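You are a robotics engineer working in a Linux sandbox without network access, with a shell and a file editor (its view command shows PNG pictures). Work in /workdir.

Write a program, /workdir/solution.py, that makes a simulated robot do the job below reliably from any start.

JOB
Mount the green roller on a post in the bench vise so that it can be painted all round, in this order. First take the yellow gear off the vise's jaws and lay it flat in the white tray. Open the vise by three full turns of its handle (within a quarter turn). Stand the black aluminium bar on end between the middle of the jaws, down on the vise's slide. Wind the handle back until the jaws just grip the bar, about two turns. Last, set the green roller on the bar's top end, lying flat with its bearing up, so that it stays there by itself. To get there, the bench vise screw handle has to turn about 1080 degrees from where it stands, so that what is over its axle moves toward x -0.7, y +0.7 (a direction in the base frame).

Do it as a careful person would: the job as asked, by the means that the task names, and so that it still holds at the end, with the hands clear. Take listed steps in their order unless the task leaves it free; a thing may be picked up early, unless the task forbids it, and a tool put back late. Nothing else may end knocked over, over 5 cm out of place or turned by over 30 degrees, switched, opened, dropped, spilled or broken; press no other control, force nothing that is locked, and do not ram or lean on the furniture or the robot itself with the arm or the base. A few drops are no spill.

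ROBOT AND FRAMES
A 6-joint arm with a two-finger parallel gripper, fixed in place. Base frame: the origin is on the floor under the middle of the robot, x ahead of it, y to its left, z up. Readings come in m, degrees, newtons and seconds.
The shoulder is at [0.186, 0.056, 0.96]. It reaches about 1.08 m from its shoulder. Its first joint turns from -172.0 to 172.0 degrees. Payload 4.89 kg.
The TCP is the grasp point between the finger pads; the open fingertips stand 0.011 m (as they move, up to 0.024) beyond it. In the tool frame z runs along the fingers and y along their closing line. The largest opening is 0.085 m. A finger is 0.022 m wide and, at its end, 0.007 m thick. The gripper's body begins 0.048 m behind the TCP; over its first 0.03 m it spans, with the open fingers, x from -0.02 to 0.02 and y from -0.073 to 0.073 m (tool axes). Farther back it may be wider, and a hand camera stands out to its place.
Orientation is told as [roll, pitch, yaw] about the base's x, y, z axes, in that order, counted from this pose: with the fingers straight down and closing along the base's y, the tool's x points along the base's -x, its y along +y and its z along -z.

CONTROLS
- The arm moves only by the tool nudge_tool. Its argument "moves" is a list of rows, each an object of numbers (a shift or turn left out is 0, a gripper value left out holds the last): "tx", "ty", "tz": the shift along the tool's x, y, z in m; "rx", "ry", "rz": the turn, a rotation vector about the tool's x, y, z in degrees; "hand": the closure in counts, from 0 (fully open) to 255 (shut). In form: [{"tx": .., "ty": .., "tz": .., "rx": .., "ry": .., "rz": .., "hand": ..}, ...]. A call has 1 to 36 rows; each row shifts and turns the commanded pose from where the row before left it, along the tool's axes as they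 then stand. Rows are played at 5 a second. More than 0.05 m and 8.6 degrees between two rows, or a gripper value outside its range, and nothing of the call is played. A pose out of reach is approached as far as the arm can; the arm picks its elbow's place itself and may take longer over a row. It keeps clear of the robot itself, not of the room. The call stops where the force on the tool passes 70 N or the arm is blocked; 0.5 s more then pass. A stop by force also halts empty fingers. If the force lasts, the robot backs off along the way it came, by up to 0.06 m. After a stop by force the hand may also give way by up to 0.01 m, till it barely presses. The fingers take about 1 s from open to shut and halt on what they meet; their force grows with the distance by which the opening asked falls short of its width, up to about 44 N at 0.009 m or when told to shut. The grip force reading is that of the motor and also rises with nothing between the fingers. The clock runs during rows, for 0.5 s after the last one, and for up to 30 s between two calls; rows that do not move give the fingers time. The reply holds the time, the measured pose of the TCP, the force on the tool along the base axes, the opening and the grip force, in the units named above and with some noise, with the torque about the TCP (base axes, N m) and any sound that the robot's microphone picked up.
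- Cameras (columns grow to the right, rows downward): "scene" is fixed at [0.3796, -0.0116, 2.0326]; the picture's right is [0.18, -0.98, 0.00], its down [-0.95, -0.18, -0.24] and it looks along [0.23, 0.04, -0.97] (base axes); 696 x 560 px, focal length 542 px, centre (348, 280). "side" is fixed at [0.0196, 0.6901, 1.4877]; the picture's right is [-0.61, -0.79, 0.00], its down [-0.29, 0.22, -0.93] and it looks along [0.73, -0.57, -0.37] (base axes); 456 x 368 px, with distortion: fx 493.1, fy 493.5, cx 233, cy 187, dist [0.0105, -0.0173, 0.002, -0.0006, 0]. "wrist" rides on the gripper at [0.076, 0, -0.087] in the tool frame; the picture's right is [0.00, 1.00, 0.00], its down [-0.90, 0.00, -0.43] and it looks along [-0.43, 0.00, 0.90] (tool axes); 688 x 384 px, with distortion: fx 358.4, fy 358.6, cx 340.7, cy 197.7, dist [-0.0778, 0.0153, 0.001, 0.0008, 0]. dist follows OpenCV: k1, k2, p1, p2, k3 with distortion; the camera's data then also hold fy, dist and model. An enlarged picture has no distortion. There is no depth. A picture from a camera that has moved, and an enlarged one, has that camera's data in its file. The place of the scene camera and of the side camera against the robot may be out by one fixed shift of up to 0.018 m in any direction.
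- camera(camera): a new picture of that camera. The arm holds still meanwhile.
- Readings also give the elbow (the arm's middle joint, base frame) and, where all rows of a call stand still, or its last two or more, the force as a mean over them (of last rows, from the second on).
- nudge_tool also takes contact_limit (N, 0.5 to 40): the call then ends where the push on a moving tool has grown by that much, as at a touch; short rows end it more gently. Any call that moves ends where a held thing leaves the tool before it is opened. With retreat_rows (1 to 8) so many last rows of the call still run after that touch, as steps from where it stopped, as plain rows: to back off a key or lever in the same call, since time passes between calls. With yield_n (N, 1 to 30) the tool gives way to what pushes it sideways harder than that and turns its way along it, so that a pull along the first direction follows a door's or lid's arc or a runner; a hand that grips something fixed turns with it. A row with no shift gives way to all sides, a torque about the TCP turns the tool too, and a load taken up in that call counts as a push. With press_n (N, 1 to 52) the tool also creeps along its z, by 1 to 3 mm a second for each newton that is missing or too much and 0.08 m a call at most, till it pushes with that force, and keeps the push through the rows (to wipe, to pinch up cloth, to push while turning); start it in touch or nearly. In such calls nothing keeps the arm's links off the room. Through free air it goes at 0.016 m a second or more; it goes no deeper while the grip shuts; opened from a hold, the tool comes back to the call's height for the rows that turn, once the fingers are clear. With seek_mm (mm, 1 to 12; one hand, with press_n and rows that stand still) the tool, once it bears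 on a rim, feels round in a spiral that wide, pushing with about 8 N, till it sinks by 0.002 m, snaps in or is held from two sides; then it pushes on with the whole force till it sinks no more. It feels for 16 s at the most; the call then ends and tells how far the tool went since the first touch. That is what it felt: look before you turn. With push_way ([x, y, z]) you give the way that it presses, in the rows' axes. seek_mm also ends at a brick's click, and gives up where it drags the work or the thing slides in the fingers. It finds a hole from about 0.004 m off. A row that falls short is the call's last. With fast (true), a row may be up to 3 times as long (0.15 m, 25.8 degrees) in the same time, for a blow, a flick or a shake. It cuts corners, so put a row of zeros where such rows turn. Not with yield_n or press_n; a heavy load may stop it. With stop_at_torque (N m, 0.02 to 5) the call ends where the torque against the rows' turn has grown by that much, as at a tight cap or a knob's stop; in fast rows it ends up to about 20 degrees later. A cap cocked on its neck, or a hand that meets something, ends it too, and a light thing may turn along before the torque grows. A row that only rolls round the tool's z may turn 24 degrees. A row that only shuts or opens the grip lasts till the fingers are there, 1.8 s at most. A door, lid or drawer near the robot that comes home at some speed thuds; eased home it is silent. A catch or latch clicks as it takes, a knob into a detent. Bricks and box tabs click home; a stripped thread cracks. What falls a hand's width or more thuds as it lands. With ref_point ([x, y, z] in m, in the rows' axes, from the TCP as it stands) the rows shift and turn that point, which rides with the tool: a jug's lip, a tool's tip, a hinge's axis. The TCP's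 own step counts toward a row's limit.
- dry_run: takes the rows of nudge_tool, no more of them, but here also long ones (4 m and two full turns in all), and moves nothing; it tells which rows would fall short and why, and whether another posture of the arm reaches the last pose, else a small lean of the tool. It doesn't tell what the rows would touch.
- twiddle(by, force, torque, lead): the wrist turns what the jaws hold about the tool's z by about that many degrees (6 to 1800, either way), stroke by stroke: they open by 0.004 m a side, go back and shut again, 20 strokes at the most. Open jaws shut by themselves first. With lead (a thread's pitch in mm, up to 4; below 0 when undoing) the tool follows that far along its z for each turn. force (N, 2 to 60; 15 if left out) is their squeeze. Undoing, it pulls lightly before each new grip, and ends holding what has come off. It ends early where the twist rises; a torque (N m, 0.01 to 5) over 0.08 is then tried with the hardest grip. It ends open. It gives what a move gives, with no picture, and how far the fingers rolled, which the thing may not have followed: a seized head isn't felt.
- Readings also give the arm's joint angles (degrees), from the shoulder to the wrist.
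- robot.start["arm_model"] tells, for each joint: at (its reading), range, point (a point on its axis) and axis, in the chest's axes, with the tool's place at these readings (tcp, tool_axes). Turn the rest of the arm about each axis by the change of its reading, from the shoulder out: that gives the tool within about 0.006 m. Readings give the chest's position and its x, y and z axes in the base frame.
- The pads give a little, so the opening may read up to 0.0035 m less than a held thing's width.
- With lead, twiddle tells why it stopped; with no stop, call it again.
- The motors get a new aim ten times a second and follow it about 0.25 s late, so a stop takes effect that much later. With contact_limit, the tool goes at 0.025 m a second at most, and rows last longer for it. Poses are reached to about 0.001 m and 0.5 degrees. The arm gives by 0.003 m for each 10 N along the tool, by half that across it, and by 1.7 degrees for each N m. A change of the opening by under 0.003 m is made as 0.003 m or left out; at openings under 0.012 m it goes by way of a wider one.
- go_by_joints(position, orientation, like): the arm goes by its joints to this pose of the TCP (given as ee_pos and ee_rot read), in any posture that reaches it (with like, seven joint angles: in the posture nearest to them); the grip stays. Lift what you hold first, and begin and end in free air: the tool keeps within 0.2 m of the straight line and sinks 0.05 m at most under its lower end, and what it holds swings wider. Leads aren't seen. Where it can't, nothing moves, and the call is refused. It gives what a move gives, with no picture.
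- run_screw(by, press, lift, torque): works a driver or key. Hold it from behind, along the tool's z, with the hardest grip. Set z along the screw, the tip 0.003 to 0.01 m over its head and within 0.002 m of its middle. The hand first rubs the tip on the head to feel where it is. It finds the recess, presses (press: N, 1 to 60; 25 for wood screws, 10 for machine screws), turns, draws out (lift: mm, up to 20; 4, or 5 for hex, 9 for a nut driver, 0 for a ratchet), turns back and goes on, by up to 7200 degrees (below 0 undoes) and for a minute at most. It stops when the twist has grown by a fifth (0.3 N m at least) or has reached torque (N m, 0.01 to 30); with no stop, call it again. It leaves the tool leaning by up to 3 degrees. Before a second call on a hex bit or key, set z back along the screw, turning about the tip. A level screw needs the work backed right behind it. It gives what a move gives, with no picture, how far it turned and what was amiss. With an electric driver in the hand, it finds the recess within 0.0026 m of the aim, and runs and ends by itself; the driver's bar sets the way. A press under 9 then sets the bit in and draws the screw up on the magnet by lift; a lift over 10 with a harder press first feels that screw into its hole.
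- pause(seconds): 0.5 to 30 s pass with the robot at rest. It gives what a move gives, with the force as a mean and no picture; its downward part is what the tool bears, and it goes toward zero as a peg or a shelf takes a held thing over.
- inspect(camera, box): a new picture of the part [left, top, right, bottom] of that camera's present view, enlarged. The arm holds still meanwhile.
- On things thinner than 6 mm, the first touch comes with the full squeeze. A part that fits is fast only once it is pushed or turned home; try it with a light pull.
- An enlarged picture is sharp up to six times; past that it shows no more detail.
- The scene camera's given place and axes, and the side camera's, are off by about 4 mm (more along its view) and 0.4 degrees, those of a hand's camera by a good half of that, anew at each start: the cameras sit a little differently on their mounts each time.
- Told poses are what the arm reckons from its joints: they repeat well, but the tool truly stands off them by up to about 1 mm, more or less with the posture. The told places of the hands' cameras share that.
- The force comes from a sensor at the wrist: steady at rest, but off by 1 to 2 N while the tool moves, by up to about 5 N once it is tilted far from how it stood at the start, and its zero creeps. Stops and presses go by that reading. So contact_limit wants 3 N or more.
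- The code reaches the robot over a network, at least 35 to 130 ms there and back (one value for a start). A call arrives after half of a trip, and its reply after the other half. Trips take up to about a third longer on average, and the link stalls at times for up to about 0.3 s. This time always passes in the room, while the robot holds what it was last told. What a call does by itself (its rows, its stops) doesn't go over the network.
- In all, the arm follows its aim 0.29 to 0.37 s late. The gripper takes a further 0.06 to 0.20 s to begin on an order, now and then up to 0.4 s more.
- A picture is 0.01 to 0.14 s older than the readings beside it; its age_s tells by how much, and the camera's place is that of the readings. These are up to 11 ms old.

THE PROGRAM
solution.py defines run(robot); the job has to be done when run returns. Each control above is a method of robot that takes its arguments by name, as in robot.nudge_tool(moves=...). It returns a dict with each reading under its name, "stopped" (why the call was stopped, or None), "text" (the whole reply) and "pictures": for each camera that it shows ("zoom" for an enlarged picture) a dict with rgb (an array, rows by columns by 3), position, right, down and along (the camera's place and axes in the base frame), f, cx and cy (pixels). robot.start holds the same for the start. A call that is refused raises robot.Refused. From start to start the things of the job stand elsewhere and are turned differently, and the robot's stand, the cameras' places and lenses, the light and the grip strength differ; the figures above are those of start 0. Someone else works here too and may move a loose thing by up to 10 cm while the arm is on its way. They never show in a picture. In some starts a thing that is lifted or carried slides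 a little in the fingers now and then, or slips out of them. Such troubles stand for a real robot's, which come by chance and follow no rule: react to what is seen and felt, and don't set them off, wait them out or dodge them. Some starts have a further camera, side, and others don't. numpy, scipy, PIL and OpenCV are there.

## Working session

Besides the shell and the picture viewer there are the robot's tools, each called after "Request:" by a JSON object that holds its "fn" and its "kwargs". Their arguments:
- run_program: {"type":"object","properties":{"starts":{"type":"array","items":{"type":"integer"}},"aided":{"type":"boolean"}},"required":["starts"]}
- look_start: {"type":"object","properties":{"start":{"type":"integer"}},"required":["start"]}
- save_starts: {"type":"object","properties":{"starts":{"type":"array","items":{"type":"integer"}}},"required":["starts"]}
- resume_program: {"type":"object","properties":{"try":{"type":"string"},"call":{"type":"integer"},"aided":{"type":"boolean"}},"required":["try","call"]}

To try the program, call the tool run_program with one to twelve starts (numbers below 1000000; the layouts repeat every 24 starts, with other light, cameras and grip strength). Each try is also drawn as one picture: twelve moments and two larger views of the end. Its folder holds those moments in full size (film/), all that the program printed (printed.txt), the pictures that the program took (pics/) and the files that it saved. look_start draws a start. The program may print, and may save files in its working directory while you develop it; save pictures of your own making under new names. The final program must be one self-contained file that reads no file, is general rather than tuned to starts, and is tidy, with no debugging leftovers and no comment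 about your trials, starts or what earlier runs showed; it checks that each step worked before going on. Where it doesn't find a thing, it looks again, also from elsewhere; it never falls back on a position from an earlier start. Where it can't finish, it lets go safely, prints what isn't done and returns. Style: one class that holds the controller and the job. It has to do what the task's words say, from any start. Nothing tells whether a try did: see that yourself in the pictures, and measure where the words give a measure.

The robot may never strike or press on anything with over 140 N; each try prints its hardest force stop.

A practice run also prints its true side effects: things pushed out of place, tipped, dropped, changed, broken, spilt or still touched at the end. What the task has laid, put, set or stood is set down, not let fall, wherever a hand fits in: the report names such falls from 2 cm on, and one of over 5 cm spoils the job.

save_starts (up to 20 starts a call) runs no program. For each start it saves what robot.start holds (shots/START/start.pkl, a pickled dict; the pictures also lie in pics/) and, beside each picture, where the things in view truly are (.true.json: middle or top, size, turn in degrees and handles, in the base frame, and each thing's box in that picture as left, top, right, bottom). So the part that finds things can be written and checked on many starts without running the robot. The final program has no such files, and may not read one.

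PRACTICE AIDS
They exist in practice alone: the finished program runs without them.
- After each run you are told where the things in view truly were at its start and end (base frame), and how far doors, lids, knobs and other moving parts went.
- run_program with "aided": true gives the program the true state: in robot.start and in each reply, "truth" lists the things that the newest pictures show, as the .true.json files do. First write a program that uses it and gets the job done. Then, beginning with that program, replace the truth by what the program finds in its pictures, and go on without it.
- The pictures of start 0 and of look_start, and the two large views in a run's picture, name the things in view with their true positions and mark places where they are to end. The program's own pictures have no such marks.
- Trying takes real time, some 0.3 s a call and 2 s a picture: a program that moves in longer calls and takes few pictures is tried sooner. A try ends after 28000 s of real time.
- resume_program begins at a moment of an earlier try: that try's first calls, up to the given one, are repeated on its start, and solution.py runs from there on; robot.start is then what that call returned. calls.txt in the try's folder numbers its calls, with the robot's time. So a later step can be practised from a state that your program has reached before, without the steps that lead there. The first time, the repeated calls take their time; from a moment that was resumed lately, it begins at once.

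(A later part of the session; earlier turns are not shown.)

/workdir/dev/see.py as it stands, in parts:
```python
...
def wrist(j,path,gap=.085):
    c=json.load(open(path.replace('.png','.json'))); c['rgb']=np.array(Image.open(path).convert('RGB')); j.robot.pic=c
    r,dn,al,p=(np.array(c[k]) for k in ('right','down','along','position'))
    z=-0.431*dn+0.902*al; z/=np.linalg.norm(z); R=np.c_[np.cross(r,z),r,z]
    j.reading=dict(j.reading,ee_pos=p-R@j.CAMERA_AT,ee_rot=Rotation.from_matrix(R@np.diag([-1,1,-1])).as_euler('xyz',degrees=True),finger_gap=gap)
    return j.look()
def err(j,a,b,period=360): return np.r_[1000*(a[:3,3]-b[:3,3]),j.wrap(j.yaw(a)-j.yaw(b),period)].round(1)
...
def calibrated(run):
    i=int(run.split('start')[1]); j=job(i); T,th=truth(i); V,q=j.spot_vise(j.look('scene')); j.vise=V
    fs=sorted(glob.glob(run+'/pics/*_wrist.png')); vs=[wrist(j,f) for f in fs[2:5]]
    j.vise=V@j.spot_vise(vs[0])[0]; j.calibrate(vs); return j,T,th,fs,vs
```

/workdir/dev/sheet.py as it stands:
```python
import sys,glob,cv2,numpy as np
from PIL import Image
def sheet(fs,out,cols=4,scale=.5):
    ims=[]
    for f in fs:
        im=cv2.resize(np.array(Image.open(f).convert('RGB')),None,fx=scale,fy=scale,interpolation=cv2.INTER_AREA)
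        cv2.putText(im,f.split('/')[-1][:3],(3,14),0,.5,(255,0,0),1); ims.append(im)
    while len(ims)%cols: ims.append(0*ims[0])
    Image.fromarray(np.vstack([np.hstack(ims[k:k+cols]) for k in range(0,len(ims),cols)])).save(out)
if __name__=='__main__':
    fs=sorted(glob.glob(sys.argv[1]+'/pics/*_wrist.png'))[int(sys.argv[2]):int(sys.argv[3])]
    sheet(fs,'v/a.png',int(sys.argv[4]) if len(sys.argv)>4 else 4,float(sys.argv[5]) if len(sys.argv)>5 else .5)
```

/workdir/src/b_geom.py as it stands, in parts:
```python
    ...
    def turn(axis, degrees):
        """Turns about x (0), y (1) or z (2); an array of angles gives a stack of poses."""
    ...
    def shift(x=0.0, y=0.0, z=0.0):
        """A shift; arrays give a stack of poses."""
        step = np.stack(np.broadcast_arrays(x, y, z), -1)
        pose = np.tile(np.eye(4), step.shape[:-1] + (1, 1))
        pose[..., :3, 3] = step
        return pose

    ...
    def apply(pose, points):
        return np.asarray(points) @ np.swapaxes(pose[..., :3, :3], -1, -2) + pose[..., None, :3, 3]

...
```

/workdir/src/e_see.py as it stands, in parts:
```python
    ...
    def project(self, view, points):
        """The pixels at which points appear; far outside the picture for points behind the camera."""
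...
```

Request:
{"fn": "run_program", "kwargs": {"starts": [1,2,3,4,5,6,7,8]}}

```text
start 1: the program ran to its end; ended at 84 s after 30 calls; force stops 0; side effects: none; picture: runs/015_start1/film.png
truly, at the start (base frame, m): printed gear middle [0.32, -0.6, 1.051], turned 180.0 degrees; flake tray top [0.93, -0.605, 0.889], turned -90.0 degrees; bench vise screw handle middle [0.236, -0.595, 0.927], turned to 360.0 degrees (shut -1080.0, open 5400.0); profile offcut middle [0.587, -0.613, 0.895], turned 138.0 degrees; bench vise jaws top [0.317, -0.595, 0.977], turned 180.0 degrees; printed roller middle [0.81, -0.6, 0.893], turned 180.0 degrees
truly, at the end (base frame, m): printed gear middle [0.899, -0.593, 0.898], turned 128.0 degrees; flake tray top [0.929, -0.606, 0.889], turned -90.0 degrees; bench vise screw handle middle [0.236, -0.595, 0.927], turned to 360.0 degrees (shut -1080.0, open 5400.0); profile offcut middle [0.587, -0.613, 0.895], turned 138.0 degrees; bench vise jaws top [0.317, -0.595, 0.977], turned 180.0 degrees; printed roller middle [0.81, -0.6, 0.893], turned 180.0 degrees; second printed roller bearing middle [0.81, -0.6, 0.904], slid to 0.0 (shut 0.0, open 0.006); flake tray middle [0.929, -0.606, 0.905], turned -90.0 degrees; cube printer power switch middle [0.98, -0.735, 0.936], turned to -12.0 degrees (shut -12.0, open 12.0); cube printer right levelling wheel middle [0.985, -0.805, 0.961], turned to 180.0 degrees (shut 0.0, open 270.0); cube printer print button middle [1.066, -0.721, 0.933], slid to -0.0 (shut 0.0, open 0.003); cube printer home button middle [1.093, -0.721, 0.933], slid to -0.0 (shut 0.0, open 0.003); cube printer unload button middle [1.12, -0.721, 0.933], slid to -0.0 (shut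 0.0, open 0.003); cube printer load button middle [1.147, -0.721, 0.933], slid to -0.0 (shut 0.0, open 0.003); cube printer heat button middle [1.174, -0.721, 0.933], slid to -0.0 (shut 0.0, open 0.003); test cube middle [0.565, -0.775, 0.973], turned -170.0 degrees
truly, parts that move: bench vise screw handle turns from -1080 (shut) to 5400 (open) degrees: 360 at the start, 360 to 360 on the way, 360 at the end; bench vise jaw slides from -12 (shut) to 60 (open) mm: 4 at the start, 4 to 4 on the way, 4 at the end; green-trim printer print button slides from 0 (shut) to 3 (open) mm: -0 at the start, -0 to -0 on the way, -0 at the end; green-trim printer home button slides from 0 (shut) to 3 (open) mm: -0 at the start, -0 to -0 on the way, -0 at the end; green-trim printer unload button slides from 0 (shut) to 3 (open) mm: -0 at the start, -0 to -0 on the way, -0 at the end; green-trim printer print head slides from -80 (shut) to 140 (open) mm: 0 at the start, 0 to 0 on the way, 0 at the end; green-trim printer load button slides from 0 (shut) to 3 (open) mm: -0 at the start, -0 to -0 on the way, -0 at the end; green-trim printer heat button slides from 0 (shut) to 3 (open) mm: -0 at the start, -0 to -0 on the way, -0 at the end
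Stopped: the gear cannot be set down. Not done: lay the gear in the tray; open the vise by three turns; stand the bar between the jaws; wind the jaws onto the bar; set the roller on the bar.

start 2: the program ran to its end; ended at 266 s after 101 calls; force stops 0; side effects: none; picture: runs/015_start2/film.png
truly, at the start (base frame, m): printed gear middle [0.65, 0.02, 1.051], turned -90.0 degrees; flake tray top [0.648, 0.714, 0.889], turned 148.0 degrees; bench vise screw handle middle [0.645, -0.064, 0.927], turned to 360.0 degrees (shut -1080.0, open 5400.0); profile offcut middle [0.648, 0.325, 0.895], turned 77.0 degrees; bench vise jaws top [0.645, 0.017, 0.977], turned -90.0 degrees; printed roller middle [0.65, 0.51, 0.893], turned -90.0 degrees
truly, at the end (base frame, m): printed gear middle [0.649, 0.712, 0.898], turned -37.0 degrees; flake tray top [0.648, 0.714, 0.889], turned 148.0 degrees; bench vise screw handle middle [0.62, -0.067, 0.935], turned to 685.1 degrees (shut -1080.0, open 5400.0); profile offcut middle [0.643, 0.013, 1.025], turned 180.0 degrees; printed roller middle [0.644, 0.015, 1.093], turned -128.0 degrees; second printed roller bearing middle [0.644, 0.015, 1.104], slid to 0.0 (shut 0.0, open 0.006); green-trim printer print button middle [0.917, 0.171, 1.296], slid to -0.0 (shut 0.0, open 0.003); green-trim printer home button middle [0.917, 0.198, 1.296], slid to -0.0 (shut 0.0, open 0.003); bench vise jaw middle [0.645, 0.04, 0.965], slid to 0.0076 (shut -0.012, open 0.06); green-trim printer unload button middle [0.917, 0.225, 1.296], slid to -0.0 (shut 0.0, open 0.003); green-trim printer load button middle [0.917, 0.252, 1.296], slid to -0.0 (shut 0.0, open 0.003); green-trim printer heat button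 middle [0.917, 0.279, 1.296], slid to -0.0 (shut 0.0, open 0.003); green-trim printer print head middle [0.884, 0.295, 1.103], slid to 0.0 (shut -0.08, open 0.14); green-trim printer feed tube middle [0.843, 0.393, 1.244]; green-trim printer gantry middle [0.906, 0.315, 1.1], slid to -0.0 (shut -0.09, open 0.095); test cube middle [0.825, 0.265, 0.973], turned -80.0 degrees
truly, parts that move: bench vise screw handle turns from -1080 (shut) to 5400 (open) degrees: 360 at the start, 360 to 1438.2 on the way, 685.1 at the end; bench vise jaw slides from -12 (shut) to 60 (open) mm: 4 at the start, 4 to 16 on the way, 7.6 at the end; green-trim printer print button slides from 0 (shut) to 3 (open) mm: -0 at the start, -0 to -0 on the way, -0 at the end; green-trim printer home button slides from 0 (shut) to 3 (open) mm: -0 at the start, -0 to -0 on the way, -0 at the end; green-trim printer unload button slides from 0 (shut) to 3 (open) mm: -0 at the start, -0 to -0 on the way, -0 at the end; green-trim printer print head slides from -80 (shut) to 140 (open) mm: 0 at the start, 0 to 0 on the way, 0 at the end; green-trim printer load button slides from 0 (shut) to 3 (open) mm: -0 at the start, -0 to -0 on the way, -0 at the end; green-trim printer heat button slides from 0 (shut) to 3 (open) mm: -0 at the start, -0 to -0 on the way, -0 at the end
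The roller is mounted on the bar.

start 3: the program ran to its end; ended at 77 s after 25 calls; force stops 0; side effects: gear doesn't lie flat; picture: runs/015_start3/film.png
truly, at the start (base frame, m): printed gear middle [0.55, 0.32, 1.051], turned -90.0 degrees; flake tray top [0.542, 0.944, 0.889], turned -9.0 degrees; bench vise screw handle middle [0.545, 0.237, 0.927], turned to 360.0 degrees (shut -1080.0, open 5400.0); profile offcut middle [0.556, 0.611, 0.895], turned -74.0 degrees; bench vise jaws top [0.545, 0.317, 0.977], turned -90.0 degrees; printed roller middle [0.55, 0.81, 0.893], turned -90.0 degrees; bench vise jaw middle [0.545, 0.344, 0.965], slid to 0.004 (shut -0.012, open 0.06)
truly, at the end (base frame, m): printed gear middle [0.531, 0.916, 0.914], turned 164.0 degrees; flake tray top [0.542, 0.944, 0.889], turned -9.0 degrees; bench vise screw handle middle [0.545, 0.237, 0.927], turned to 360.0 degrees (shut -1080.0, open 5400.0); profile offcut middle [0.556, 0.611, 0.895], turned -74.0 degrees; bench vise jaws top [0.545, 0.317, 0.977], turned -90.0 degrees; printed roller middle [0.55, 0.81, 0.893], turned -90.0 degrees; second printed roller bearing middle [0.55, 0.81, 0.904], slid to 0.0 (shut 0.0, open 0.006); flake tray middle [0.542, 0.944, 0.905], turned -9.0 degrees; cube printer power switch middle [0.685, 0.98, 0.936], turned to -12.0 degrees (shut -12.0, open 12.0); cube printer print button middle [0.67, 1.066, 0.933], slid to -0.0 (shut 0.0, open 0.003); cube printer right levelling wheel middle [0.755, 0.985, 0.961], turned to 180.0 degrees (shut 0.0, open 270.0); cube printer home button middle [0.67, 1.093, 0.933], slid to -0.0 (shut 0.0, open 0.003); cube printer unload button middle [0.67, 1.12,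 0.933], slid to -0.0 (shut 0.0, open 0.003); cube printer load button middle [0.67, 1.147, 0.933], slid to -0.0 (shut 0.0, open 0.003); cube printer heat button middle [0.67, 1.174, 0.933], slid to -0.0 (shut 0.0, open 0.003); cube printer left levelling wheel middle [0.755, 1.145, 0.961], turned to 90.0 degrees (shut 0.0, open 270.0)
truly, parts that move: bench vise screw handle turns from -1080 (shut) to 5400 (open) degrees: 360 at the start, 360 to 360 on the way, 360 at the end; bench vise jaw slides from -12 (shut) to 60 (open) mm: 4 at the start, 4 to 4 on the way, 4 at the end; green-trim printer print button slides from 0 (shut) to 3 (open) mm: -0 at the start, -0 to -0 on the way, -0 at the end; green-trim printer home button slides from 0 (shut) to 3 (open) mm: -0 at the start, -0 to -0 on the way, -0 at the end; green-trim printer print head slides from -80 (shut) to 140 (open) mm: 0 at the start, 0 to 0 on the way, 0 at the end; green-trim printer unload button slides from 0 (shut) to 3 (open) mm: -0 at the start, -0 to -0 on the way, -0 at the end; green-trim printer load button slides from 0 (shut) to 3 (open) mm: -0 at the start, -0 to -0 on the way, -0 at the end; green-trim printer heat button slides from 0 (shut) to 3 (open) mm: -0 at the start, -0 to -0 on the way, -0 at the end
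Stopped: the gear cannot be set down. Not done: lay the gear in the tray; open the vise by three turns; stand the bar between the jaws; wind the jaws onto the bar; set the roller on the bar.

start 4: the program ran to its end; ended at 165 s after 61 calls; force stops 0; side effects: none; picture: runs/015_start4/film.png
truly, at the start (base frame, m): printed gear middle [0.474, -0.658, 1.051], turned -135.0 degrees; flake tray top [0.968, -0.161, 0.889], turned 152.0 degrees; bench vise screw handle middle [0.411, -0.713, 0.927], turned to 360.0 degrees (shut -1080.0, open 5400.0); profile offcut middle [0.673, -0.462, 0.895], turned 144.0 degrees; bench vise jaws top [0.468, -0.656, 0.977], turned -135.0 degrees; printed roller middle [0.82, -0.311, 0.893], turned -135.0 degrees
truly, at the end (base frame, m): printed gear middle [0.97, -0.16, 0.898], turned -88.0 degrees; flake tray top [0.968, -0.161, 0.889], turned 152.0 degrees; bench vise screw handle middle [0.402, -0.721, 0.927], turned to 1438.4 degrees (shut -1080.0, open 5400.0); profile offcut middle [0.463, -0.661, 1.025], turned -45.0 degrees; bench vise jaws top [0.468, -0.656, 0.977], turned -135.0 degrees; printed roller middle [0.82, -0.311, 0.893], turned -135.0 degrees; bench vise jaw middle [0.479, -0.645, 0.965], slid to 0.016 (shut -0.012, open 0.06); test cube middle [0.771, -0.608, 0.973], turned -125.0 degrees; green-trim printer print button middle [0.769, -0.739, 1.296], slid to -0.0 (shut 0.0, open 0.003); green-trim printer home button middle [0.788, -0.72, 1.296], slid to -0.0 (shut 0.0, open 0.003); green-trim printer print head middle [0.834, -0.629, 1.103], slid to 0.0 (shut -0.08, open 0.14); green-trim printer unload button middle [0.807, -0.701, 1.296], slid to -0.0 (shut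 0.0, open 0.003); green-trim printer bed middle [0.792, -0.629, 0.954], slid to -0.0 (shut -0.02, open 0.12)
truly, parts that move: bench vise screw handle turns from -1080 (shut) to 5400 (open) degrees: 360 at the start, 360 to 1438.4 on the way, 1438.4 at the end; bench vise jaw slides from -12 (shut) to 60 (open) mm: 4 at the start, 4 to 16 on the way, 16 at the end; green-trim printer print button slides from 0 (shut) to 3 (open) mm: -0 at the start, -0 to -0 on the way, -0 at the end; green-trim printer home button slides from 0 (shut) to 3 (open) mm: -0 at the start, -0 to -0 on the way, -0 at the end; green-trim printer unload button slides from 0 (shut) to 3 (open) mm: -0 at the start, -0 to -0 on the way, -0 at the end; green-trim printer print head slides from -80 (shut) to 140 (open) mm: 0 at the start, 0 to 0 on the way, 0 at the end; green-trim printer load button slides from 0 (shut) to 3 (open) mm: -0 at the start, -0 to -0 on the way, -0 at the end; green-trim printer heat button slides from 0 (shut) to 3 (open) mm: -0 at the start, -0 to -0 on the way, -0 at the end
Stopped: the hand cannot go round the handle's axle. Not done: wind the jaws onto the bar; set the roller on the bar.

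start 5: the program ran to its end; ended at 400 s after 177 calls; force stops 0; side effects: roller tipped; roller on the floor; picture: runs/015_start5/film.png
truly, at the start (base frame, m): printed gear middle [0.37, -0.5, 1.051], turned 180.0 degrees; flake tray top [0.98, -0.505, 0.889], turned -90.0 degrees; bench vise screw handle middle [0.286, -0.495, 0.927], turned to 360.0 degrees (shut -1080.0, open 5400.0); profile offcut middle [0.77, -0.515, 0.895], turned -70.0 degrees; bench vise jaws top [0.367, -0.495, 0.977], turned 180.0 degrees; printed roller middle [0.86, -0.5, 0.893], turned 180.0 degrees; bench vise jaw middle [0.394, -0.495, 0.965], slid to 0.004 (shut -0.012, open 0.06)
truly, at the end (base frame, m): printed gear middle [0.978, -0.505, 0.898], turned -135.0 degrees; flake tray top [0.98, -0.505, 0.889], turned -90.0 degrees; bench vise screw handle middle [0.283, -0.488, 0.927], turned to 710.6 degrees (shut -1080.0, open 5400.0); profile offcut middle [0.363, -0.494, 1.025], turned 80.0 degrees; bench vise jaws top [0.367, -0.495, 0.977], turned 180.0 degrees; printed roller middle [0.595, 0.01, 0.014], turned 122.0 degrees; bench vise jaw middle [0.39, -0.495, 0.965], slid to 0.0079 (shut -0.012, open 0.06); green-trim printer print button middle [0.521, -0.767, 1.296], slid to -0.0 (shut 0.0, open 0.003); green-trim printer home button middle [0.548, -0.767, 1.296], slid to -0.0 (shut 0.0, open 0.003); test cube middle [0.615, -0.675, 0.973], turned -170.0 degrees; green-trim printer unload button middle [0.575, -0.767, 1.296], slid to -0.0 (shut 0.0, open 0.003); green-trim printer print head middle [0.645, -0.734, 1.103], slid to 0.0 (shut -0.08, open 0.14); green-trim printer load button middle [0.602, -0.767, 1.296], slid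 to -0.0 (shut 0.0, open 0.003); green-trim printer bed middle [0.615, -0.705, 0.954], slid to -0.0 (shut -0.02, open 0.12); green-trim printer heat button middle [0.629, -0.767, 1.296], slid to -0.0 (shut 0.0, open 0.003); green-trim printer gantry middle [0.665, -0.756, 1.1], slid to -0.0 (shut -0.09, open 0.095)
truly, parts that move: bench vise screw handle turns from -1080 (shut) to 5400 (open) degrees: 360 at the start, 360 to 1442.7 on the way, 710.6 at the end; bench vise jaw slides from -12 (shut) to 60 (open) mm: 4 at the start, 4 to 16 on the way, 7.9 at the end; green-trim printer print button slides from 0 (shut) to 3 (open) mm: -0 at the start, -0 to -0 on the way, -0 at the end; green-trim printer home button slides from 0 (shut) to 3 (open) mm: -0 at the start, -0 to -0 on the way, -0 at the end; green-trim printer unload button slides from 0 (shut) to 3 (open) mm: -0 at the start, -0 to -0 on the way, -0 at the end; green-trim printer print head slides from -80 (shut) to 140 (open) mm: 0 at the start, 0 to 0 on the way, 0 at the end; green-trim printer load button slides from 0 (shut) to 3 (open) mm: -0 at the start, -0 to -0 on the way, -0 at the end; green-trim printer heat button slides from 0 (shut) to 3 (open) mm: -0 at the start, -0 to -0 on the way, -0 at the end
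Stopped: the roller cannot be set down. Not done: set the roller on the bar.

start 6: the program ran to its end; ended at 251 s after 100 calls; force stops 0; side effects: none; picture: runs/015_start6/film.png
truly, at the start (base frame, m): printed gear middle [0.545, -0.375, 1.051], turned -135.0 degrees; flake tray top [1.005, 0.089, 0.889], turned 119.0 degrees; bench vise screw handle middle [0.482, -0.43, 0.927], turned to 360.0 degrees (shut -1080.0, open 5400.0); profile offcut middle [0.799, -0.082, 0.895], turned -120.0 degrees; bench vise jaws top [0.539, -0.373, 0.977], turned -135.0 degrees; printed roller middle [0.891, -0.028, 0.893], turned -135.0 degrees
truly, at the end (base frame, m): printed gear middle [1.005, 0.088, 0.898], turned -136.0 degrees; flake tray top [1.005, 0.089, 0.889], turned 119.0 degrees; bench vise screw handle middle [0.464, -0.417, 0.932], turned to 690.0 degrees (shut -1080.0, open 5400.0); profile offcut middle [0.533, -0.373, 1.025], turned 135.0 degrees; printed roller middle [0.535, -0.374, 1.093], turned -164.0 degrees; second printed roller bearing middle [0.535, -0.374, 1.104], slid to 0.0 (shut 0.0, open 0.006); green-trim printer print button middle [0.84, -0.456, 1.296], slid to -0.0 (shut 0.0, open 0.003); green-trim printer home button middle [0.859, -0.437, 1.296], slid to -0.0 (shut 0.0, open 0.003); bench vise jaw middle [0.556, -0.357, 0.965], slid to 0.0077 (shut -0.012, open 0.06); green-trim printer unload button middle [0.878, -0.418, 1.296], slid to -0.0 (shut 0.0, open 0.003); green-trim printer load button middle [0.897, -0.399, 1.296], slid to -0.0 (shut 0.0, open 0.003); green-trim printer heat button middle [0.916, -0.38, 1.296], slid to -0.0 (shut 0.0, open 0.003); green-trim printer print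 head middle [0.904, -0.346, 1.103], slid to 0.0 (shut -0.08, open 0.14); green-trim printer feed tube middle [0.945, -0.247, 1.244]; green-trim printer gantry middle [0.934, -0.346, 1.1], slid to -0.0 (shut -0.09, open 0.095); test cube middle [0.842, -0.325, 0.973], turned -125.0 degrees
truly, parts that move: bench vise screw handle turns from -1080 (shut) to 5400 (open) degrees: 360 at the start, 360 to 1437 on the way, 690 at the end; bench vise jaw slides from -12 (shut) to 60 (open) mm: 4 at the start, 4 to 16 on the way, 7.7 at the end; green-trim printer print button slides from 0 (shut) to 3 (open) mm: -0 at the start, -0 to -0 on the way, -0 at the end; green-trim printer home button slides from 0 (shut) to 3 (open) mm: -0 at the start, -0 to -0 on the way, -0 at the end; green-trim printer unload button slides from 0 (shut) to 3 (open) mm: -0 at the start, -0 to -0 on the way, -0 at the end; green-trim printer print head slides from -80 (shut) to 140 (open) mm: 0 at the start, 0 to 0 on the way, 0 at the end; green-trim printer load button slides from 0 (shut) to 3 (open) mm: -0 at the start, -0 to -0 on the way, -0 at the end; green-trim printer heat button slides from 0 (shut) to 3 (open) mm: -0 at the start, -0 to -0 on the way, -0 at the end
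The roller is mounted on the bar.

start 7: the program ran to its end; ended at 250 s after 98 calls; force stops 0; side effects: none; picture: runs/015_start7/film.png
truly, at the start (base frame, m): printed gear middle [0.6, 0.27, 1.051], turned -90.0 degrees; flake tray top [0.6, 0.874, 0.889], turned 167.0 degrees; bench vise screw handle middle [0.595, 0.186, 0.927], turned to 360.0 degrees (shut -1080.0, open 5400.0); profile offcut middle [0.562, 0.628, 0.895], turned -110.0 degrees; printed roller middle [0.6, 0.76, 0.893], turned -90.0 degrees; bench vise jaw middle [0.595, 0.294, 0.965], slid to 0.004 (shut -0.012, open 0.06)
truly, at the end (base frame, m): printed gear middle [0.601, 0.873, 0.898], turned -98.0 degrees; flake tray top [0.6, 0.874, 0.889], turned 167.0 degrees; bench vise screw handle middle [0.574, 0.183, 0.932], turned to 691.2 degrees (shut -1080.0, open 5400.0); profile offcut middle [0.596, 0.263, 1.025], turned 0.0 degrees; bench vise jaws top [0.595, 0.267, 0.977], turned -90.0 degrees; printed roller middle [0.591, 0.264, 1.093], turned -128.0 degrees; second printed roller bearing middle [0.591, 0.264, 1.104], slid to 0.0 (shut 0.0, open 0.006); bench vise jaw middle [0.595, 0.29, 0.965], slid to 0.0077 (shut -0.012, open 0.06); green-trim printer print button middle [0.867, 0.421, 1.296], slid to -0.0 (shut 0.0, open 0.003); green-trim printer home button middle [0.867, 0.448, 1.296], slid to -0.0 (shut 0.0, open 0.003); green-trim printer unload button middle [0.867, 0.475, 1.296], slid to -0.0 (shut 0.0, open 0.003); green-trim printer load button middle [0.867, 0.502, 1.296], slid to -0.0 (shut 0.0, open 0.003); green-trim printer heat button middle [0.867, 0.529, 1.296], slid to -0.0 (shut 0.0, open 0.003); green-trim printer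 print head middle [0.834, 0.545, 1.103], slid to 0.0 (shut -0.08, open 0.14); test cube middle [0.775, 0.515, 0.973], turned -80.0 degrees; green-trim printer gantry middle [0.856, 0.565, 1.1], slid to -0.0 (shut -0.09, open 0.095)
truly, parts that move: bench vise screw handle turns from -1080 (shut) to 5400 (open) degrees: 360 at the start, 360 to 1438.7 on the way, 691.2 at the end; bench vise jaw slides from -12 (shut) to 60 (open) mm: 4 at the start, 4 to 16 on the way, 7.7 at the end; green-trim printer print button slides from 0 (shut) to 3 (open) mm: -0 at the start, -0 to -0 on the way, -0 at the end; green-trim printer home button slides from 0 (shut) to 3 (open) mm: -0 at the start, -0 to -0 on the way, -0 at the end; green-trim printer unload button slides from 0 (shut) to 3 (open) mm: -0 at the start, -0 to -0 on the way, -0 at the end; green-trim printer print head slides from -80 (shut) to 140 (open) mm: 0 at the start, 0 to 0 on the way, 0 at the end; green-trim printer load button slides from 0 (shut) to 3 (open) mm: -0 at the start, -0 to -0 on the way, -0 at the end; green-trim printer heat button slides from 0 (shut) to 3 (open) mm: -0 at the start, -0 to -0 on the way, -0 at the end
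The roller is mounted on the bar.

start 8: the program ran to its end; ended at 277 s after 116 calls; force stops 0; side effects: none; picture: runs/015_start8/film.png
truly, at the start (base frame, m): printed gear middle [0.55, 0.32, 1.051], turned -90.0 degrees; flake tray top [0.555, 0.93, 0.889], turned 0.0 degrees; bench vise screw handle middle [0.545, 0.236, 0.927], turned to 360.0 degrees (shut -1080.0, open 5400.0); profile offcut middle [0.597, 0.571, 0.895], turned 94.0 degrees; bench vise jaws top [0.545, 0.317, 0.977], turned -90.0 degrees; printed roller middle [0.55, 0.81, 0.893], turned -90.0 degrees
truly, at the end (base frame, m): printed gear middle [0.557, 0.931, 0.898], turned -6.0 degrees; flake tray top [0.555, 0.93, 0.889], turned 0.0 degrees; bench vise screw handle middle [0.525, 0.233, 0.932], turned to 691.7 degrees (shut -1080.0, open 5400.0); profile offcut middle [0.545, 0.313, 1.025], turned 179.0 degrees; bench vise jaws top [0.545, 0.317, 0.977], turned -90.0 degrees; printed roller middle [0.545, 0.313, 1.093], turned -23.0 degrees; second printed roller bearing middle [0.545, 0.313, 1.104], slid to 0.0 (shut 0.0, open 0.006); bench vise jaw middle [0.545, 0.34, 0.965], slid to 0.0077 (shut -0.012, open 0.06); green-trim printer print button middle [0.817, 0.471, 1.296], slid to -0.0 (shut 0.0, open 0.003); green-trim printer home button middle [0.817, 0.498, 1.296], slid to -0.0 (shut 0.0, open 0.003); green-trim printer unload button middle [0.817, 0.525, 1.296], slid to -0.0 (shut 0.0, open 0.003); green-trim printer load button middle [0.817, 0.552, 1.296], slid to -0.0 (shut 0.0, open 0.003); green-trim printer heat button middle [0.817, 0.579, 1.296], slid to -0.0 (shut 0.0, open 0.003); green-trim printer print head middle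 [0.784, 0.595, 1.103], slid to 0.0 (shut -0.08, open 0.14); test cube middle [0.725, 0.565, 0.973], turned -80.0 degrees; green-trim printer gantry middle [0.806, 0.615, 1.1], slid to -0.0 (shut -0.09, open 0.095)
truly, parts that move: bench vise screw handle turns from -1080 (shut) to 5400 (open) degrees: 360 at the start, 360 to 1439.5 on the way, 691.7 at the end; bench vise jaw slides from -12 (shut) to 60 (open) mm: 4 at the start, 4 to 16 on the way, 7.7 at the end; green-trim printer print button slides from 0 (shut) to 3 (open) mm: -0 at the start, -0 to -0 on the way, -0 at the end; green-trim printer home button slides from 0 (shut) to 3 (open) mm: -0 at the start, -0 to -0 on the way, -0 at the end; green-trim printer unload button slides from 0 (shut) to 3 (open) mm: -0 at the start, -0 to -0 on the way, -0 at the end; green-trim printer print head slides from -80 (shut) to 140 (open) mm: 0 at the start, 0 to 0 on the way, 0 at the end; green-trim printer load button slides from 0 (shut) to 3 (open) mm: -0 at the start, -0 to -0 on the way, -0 at the end; green-trim printer heat button slides from 0 (shut) to 3 (open) mm: -0 at the start, -0 to -0 on the way, -0 at the end
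The roller is mounted on the bar.
```

```bash
cd /workdir && python3 dev/brief.py 015
```

```text
== 1 cal 0.46 err 1.1,0.4,-0.2 MOVED-gear |gear MOVED-tray 
     push
== 2 cal 0.59 err -0.6,-1.0,-0.5 |gear dz0.2 gap17.2 gap29.0 |bar dz0.2 |roller dz-0.0 
     push 1.2 0.6 -0.1 -0.7 -0.0 -1.0 -0.1 0.7 1.4 1.0 0.3 1.1 1.3 1.5 3.1 6.1
== 3 cal 0.50 err 0.7,0.4,-0.3 |gear MOVED-tray 
     push
== 4 cal 0.55 err 0.1,1.0,-0.2 |gear dz0.3 gap17.5 gap29.3 |bar dz1.1 
     push
== 5 cal 0.53 err -0.9,-1.0,-0.2 MOVED-gear |gear dz0.8 gap17.5 gap29.1 MOVED-bar |bar dz0.2 |bar slid dz0.1 slid slid dz-0.3 slid slid dz-0.3 slid dz15.6 |bar slid dz0.4 |roller slid slid dz-8.0! 
     push -6.0 -4.8 -4.6 -3.5 -3.1 -0.3 -0.2 0.2 0.8 1.9 3.9
== 6 cal 0.54 err -2.0,0.7,-0.8 |gear dz1.4 gap17.4 gap29.0 |bar dz0.9 |roller dz0.2 
     push -0.3 -0.8 0.3 0.3 0.9 -0.6 1.0 1.2 0.9 0.6 2.5 2.5 2.8 3.7
== 7 cal 0.49 err -0.1,0.0,-0.4 |gear dz0.2 gap17.4 gap29.2 |bar dz0.2 |roller dz-0.0 
     push 1.3 2.2 2.6 2.9 4.8 5.2 4.4 5.6 5.8 6.6 6.9 7.1 6.9 7.2
== 8 cal 0.50 err 0.6,-1.6,-0.3 |gear dz1.7 gap17.2 gap29.1 |bar dz1.0 |bar slid dz0.5 |roller dz1.0 
     push 0.4 -0.1 0.6 1.2 0.6 2.2 1.2 1.4 1.5 3.7 3.4 3.8 4.2 4.0
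```

```bash
cd /workdir && sed -n '/take gear/,$p' runs/015_start1/log.txt | cut -c1-170; echo; sed -n '/take gear/,$p' runs/015_start3/log.txt | cut -c1-170; echo; grep -E "plan_crank|bar_stands" runs/015_start4/log.txt;  echo; sed -n '/take bar/,$p' runs/015_start5/log.txt | grep -E "take|slid|lower|plan_rel|stands|crank|deliver|find" | cut -c1-170
```

```text
 #21 [57] take gear -> (arr(34, 4, 4), P[-598.1    6.8  922.5] y-38 t46.0, True) grip [17.6  0.  30. ] load P[   4.     4.5 1042.1] y105 t0.2 gap 0.0171 27.0N (2.4s)
     #24 [65] refine tray P[-605.6   12.5  885. ] y0 t0.0 -> (P[-605.9    7.7  885. ] y-0 t0.0, 0.508)  (0.1s)
   #24 [65] has_moved tray -> True  (0.1s)
     #26 [71] look_at [-0.6056  0.0125  0.885 ] tray -> wrist tool P[-558.4    0.7  987.5] y165 t35.0 (0.1s)
     #26 [71] search tray -> (P[-605.5    7.4  885. ] y-0 t0.0, 0.951)  (1.2s)
   #26 [71] find tray -> P[-605.5    7.4  885. ] y-0 t0.0  (1.2s)
   #26 [71] plan_release -> None  (0.7s)
   #26 [71] plan_release -> None  (0.8s)
 #26 [71] plan_release -> None  (0.8s)
 #27 STOP stopped in row 17: the force on the tool changed by as much as was ask [-0.2 -0.2  1.4] 0.0168

 #16 [49] take gear -> (arr(35, 4, 4), P[-611.2   -9.3  922.5] y-22 t46.0, True) grip [17.6 -0.  30. ] load P[   3.7    4.  1042.2] y52 t0.3 gap 0.0177 42.5N (2.2s)
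     #19 [57] refine tray P[-619.9   -5.7  885. ] y171 t0.0 -> (P[-619.2   -4.   885. ] y171 t0.0, 0.4624)  (0.0s)
   #19 [57] has_moved tray -> True  (0.1s)
     #21 [63] look_at [-0.6199 -0.0057  0.885 ] tray -> wrist tool P[-572.9  -17.5  986.7] y165 t35.0 (0.1s)
     #21 [63] search tray -> (P[-619.5   -5.4  885. ] y171 t0.0, 0.893)  (0.9s)
   #21 [63] find tray -> P[-619.5   -5.4  885. ] y171 t0.0  (1.0s)
   #21 [63] plan_release -> None  (0.8s)
   #21 [63] plan_release -> None  (0.3s)
 #21 [63] plan_release -> None  (0.3s)
 #22 STOP stopped in row 17: the force on the tool changed by as much as was ask [ 1.  -0.3  0. ] 0.0177

 #27 [66] plan_crank -> [-32   0  76 -90]  (0.4s)
 #60 [161] bar_stands -> True post [ 0.0115 -0.0046  1.085 ] (0.1s)

 #61 [165] take bar -> (arr(12, 4, 4), P[-386.4   18.   914. ] y110 t30.0, False) grip [-26.1   0.    6.9] load P[-455.1   58.4  895.2] y110 t0.2 gap 0.0200 39.8N (5.1s)
   #64 [171] lower P[-386.4   18.   914. ] y110 t30.0 -> True dz 0.2 (0.0s)
 #66 [174] deliver -> False  (0.0s)
   #69 [177] find bar -> P[-379.4   -0.1  895. ] y110 t0.0  (1.2s)
 #74 [186] take bar -> (arr(51, 4, 4), P[  14.   -17.2 1075. ] y-90 t50.0, True) grip [27.2 -0.  45.3] load P[-379.8   -0.1  895.3] y110 t0.2 gap 0.0200 39.9N (1.7s)
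   #78 [198] has_slid -> True grip [25.7 -0.  49.9] load P[  14.1    4.7 1117.7] y85 t87.9 gap 0.0200 39.5N (0.1s)
   #78 [198] plan_release -> (arr(7, 4, 4), P[  14.   -20.  1077.5] y-90 t48.1)  (0.0s)
   #81 [201] has_slid -> False grip [25.7 -0.  49.9] load P[  14.1    0.8 1118.9] y90 t89.9 gap 0.0200 39.9N (0.1s)
   #83 [208] lower P[  14.   -20.  1077.5] y-90 t48.1 -> True dz 0.1 (0.0s)
   #84 [208] has_slid -> True grip [26.3 -0.  49.9] load P[  14.5   -1.4 1024.6] y-89 t85.8 gap 0.0200 39.5N (0.1s)
   #85 [210] plan_release -> (arr(3, 4, 4), P[  14.   -23.2 1076.4] y-90 t52.1)  (0.0s)
   #88 [213] has_slid -> True grip [25.6 -0.  50.6] load P[  14.     0.9 1120.6] y90 t86.5 gap 0.0200 39.1N (0.1s)
   #88 [213] plan_release -> (arr(7, 4, 4), P[  14.   -21.1 1077.6] y-90 t48.7)  (0.0s)
   #91 [216] has_slid -> False grip [25.6 -0.  50.6] load P[  13.4    1.5 1118.8] y152 t89.8 gap 0.0200 39.5N (0.1s)
   #93 [223] lower P[  14.   -21.1 1077.6] y-90 t48.7 -> True dz -0.3 (0.0s)
   #94 [223] has_slid -> True grip [25.1 -0.  47.8] load P[  14.6   -2.3 1026.8] y-90 t84.1 gap 0.0200 39.8N (0.1s)
   #95 [224] plan_release -> (arr(4, 4, 4), P[  14.   -24.4 1073.2] y-90 t54.5)  (0.0s)
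   #98 [228] has_slid -> True grip [25.3 -0.  51.2] load P[  13.9    2.3 1117.8] y88 t84.7 gap 0.0200 39.3N (0.1s)
   #98 [228] plan_release -> (arr(7, 4, 4), P[  14.   -21.9 1077.7] y-90 t48.9)  (0.0s)
   #101 [231] has_slid -> False grip [25.3 -0.  51.2] load P[  14.7    0.2 1119.4] y123 t89.7 gap 0.0200 40.0N (0.1s)
   #103 [238] lower P[  14.   -21.9 1077.7] y-90 t48.9 -> True dz -0.3 (0.0s)
   #104 [238] has_slid -> True grip [25.6 -0.  49.1] load P[  14.8   -2.2 1025.9] y-88 t85.3 gap 0.0200 40.0N (0.1s)
   #105 [239] plan_release -> (arr(37, 4, 4), P[-323.   -34.8  919.4] y30 t36.3)  (0.1s)
   #110 [257] lower P[-323.   -34.8  919.4] y30 t36.3 -> True dz 15.6 (0.0s)
 #112 [260] deliver -> False  (1.4s)
   #115 [263] find bar -> P[-278.    -7.5  895. ] y30 t0.0  (1.3s)
 #120 [272] take bar -> (arr(37, 4, 4), P[  14.   -18.  1072.9] y-90 t60.0, True) grip [32.5 -0.  39.6] load P[-277.6   -7.4  895.6] y30 t0.1 gap 0.0200 39.7N (1.9s)
   #123 [282] has_slid -> True grip [29.1 -0.  45.7] load P[  14.7    6.5 1118.2] y94 t85.3 gap 0.0200 40.0N (0.1s)
   #123 [282] plan_release -> (arr(7, 4, 4), P[  14.   -21.  1074.9] y-90 t55.4)  (0.0s)
   #126 [285] has_slid -> False grip [29.1 -0.  45.7] load P[  13.7    0.2 1119.2] y-55 t89.9 gap 0.0200 39.2N (0.1s)
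   #128 [292] lower P[  14.   -21.  1074.9] y-90 t55.4 -> True dz 0.4 (0.0s)
   #129 [292] has_slid -> False grip [29.1 -0.  45.7] load P[  13.7    0.4 1025.4] y90 t90.0 gap 0.0200 39.8N (0.1s)
 #131 [295] deliver -> True  (0.4s)
 #134 [298] bar_stands -> True post [ 0.0145 -0.0043  1.085 ] (0.1s)
 #134 [298] plan_crank -> [ 32   0 100 -90]  (0.4s)
 #154 [354] bar_stands -> True post [0.01   0.0014 1.085 ] (0.4s)
   #156 [358] find roller -> P[-487.2    3.2  885. ] y0 t0.0  (0.2s)
 #161 [371] take roller -> (arr(29, 4, 4), P[  10.    -1.3 1109.8] y-90 t20.0, True) grip [ 5.9  0.  24.2] load P[-487.1    3.3  884.9] y135 t0.1 gap 0.0484 39.3N (0.9s)
   #164 [379] has_slid -> True grip [ 5.1  0.  34.6] load P[  10.5    4.9 1091. ] y90 t15.8 gap 0.0484 39.4N (0.1s)
   #164 [379] plan_release -> (arr(5, 4, 4), P[  10.   -14.6 1116.1] y-90 t35.6)  (0.0s)
   #167 [382] has_slid -> True grip [ 2.7  0.  40.8] load P[   9.4    7.5 1099.2] y90 t0.1 gap 0.0484 39.6N (0.2s)
   #167 [382] plan_release -> (arr(3, 4, 4), P[  10.   -20.2 1119.7] y-90 t35.7)  (0.0s)
   #170 [384] has_slid -> False grip [ 2.7  0.  40.8] load P[   9.5    1.  1101.1] y90 t0.1 gap 0.0484 40.1N (0.1s)
   #172 [390] lower P[  10.   -20.2 1119.7] y-90 t35.7 -> False dz -8.0 (0.0s)
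   #173 [390] plan_release -> None  (0.8s)
   #173 [390] plan_release -> None  (1.1s)
 #173 [390] plan_release -> None  (1.1s)
```

```bash
cd /workdir && python3 - <<'E'
import sys; sys.path.insert(0,'/workdir/dev')
from sheet import *
a=sorted(glob.glob('runs/015_start5/pics/*_wrist.png')); print([f.split('/')[-1][:3] for f in a])
def near(run,n): return min(glob.glob(f'runs/{run}/pics/*_wrist.png'),key=lambda f:abs(int(f.split('/')[-1][:3])-n))
fs=[near('015_start1',24),near('015_start3',19),near('015_start5',81),near('015_start5',84),near('015_start5',129),near('015_start5',159)]+a[-3:]
sheet(fs,'v/a.png',3,.66)
E
```

```text
['000', '004', '006', '009', '012', '015', '019', '022', '032', '042', '044', '061', '063', '068', '071', '073', '077', '088', '092', '099', '102', '106', '110', '113', '117', '121', '124', '128', '141', '144', '150', '153', '156', '162', '185', '187', '190', '196', '199', '202']
```

View /workdir/v/a.png

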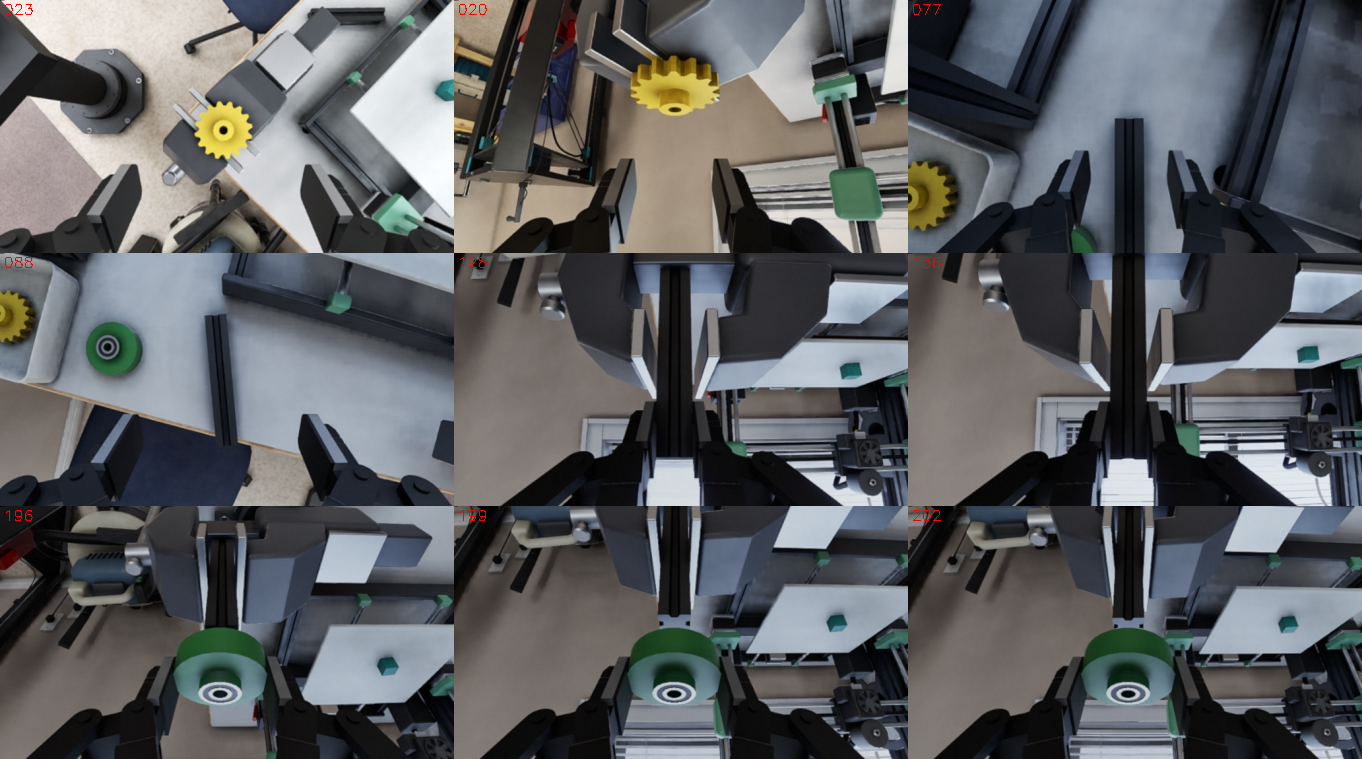

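```bash
cd /workdir && cat > dev/t.py <<'E'
import sys; sys.path.insert(0,'/workdir/dev')
from see import *
j,T,th,fs,vs=calibrated('runs/011_start5'); j.vise=T
for f,gap,P,sp in (('runs/011_start5/pics/119_wrist.png',.049,j.shift(-.3987,-.023,.896),.002),('runs/011_start5/pics/112_wrist.png',.085,j.shift(-.3977,-.024,.885),.002)):
    v=wrist(j,f,gap); g=np.float32(v['rgb']).mean(2); ring=j.turn(2,np.arange(0,360,5))[:,:3,0]; rs=np.arange(0.001,.014,.0005)
    def prof(P): 
        p=j.project(v,j.apply(P,(rs[:,None,None]*ring+(0,0,.0225)).reshape(-1,3))); return map_coordinates(g,[p[:,1],p[:,0]],order=1).reshape(len(rs),-1)
    best=min((P@j.shift(x,y) for x in np.arange(-.003,.003,.0002) for y in np.arange(-.003,.003,.0002)),key=lambda Q:prof(Q)[:20].var(1).sum())
    print(err(j,best,P)); print(dict(zip((rs*1000).round(1).tolist(),prof(best).mean(1).astype(int).tolist())))
E
python3 dev/t.py
```

```text
[0.6 1.4 0.  0. ]
{1.0: 10, 1.5: 11, 2.0: 10, 2.5: 10, 3.0: 9, 3.5: 60, 4.0: 165, 4.5: 194, 5.0: 193, 5.5: 188, 6.0: 123, 6.5: 54, 7.0: 50, 7.5: 50, 8.0: 48, 8.5: 78, 9.0: 165, 9.5: 191, 10.0: 191, 10.5: 185, 11.0: 123, 11.5: 66, 12.0: 63, 12.5: 64, 13.0: 65, 13.5: 65}
[0.6 1.2 0.  0. ]
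{1.0: 3, 1.5: 4, 2.0: 3, 2.5: 6, 3.0: 31, 3.5: 86, 4.0: 149, 4.5: 184, 5.0: 188, 5.5: 173, 6.0: 129, 6.5: 79, 7.0: 56, 7.5: 52, 8.0: 63, 8.5: 102, 9.0: 156, 9.5: 185, 10.0: 188, 10.5: 171, 11.0: 126, 11.5: 77, 12.0: 57, 12.5: 56, 13.0: 58, 13.5: 61}
```

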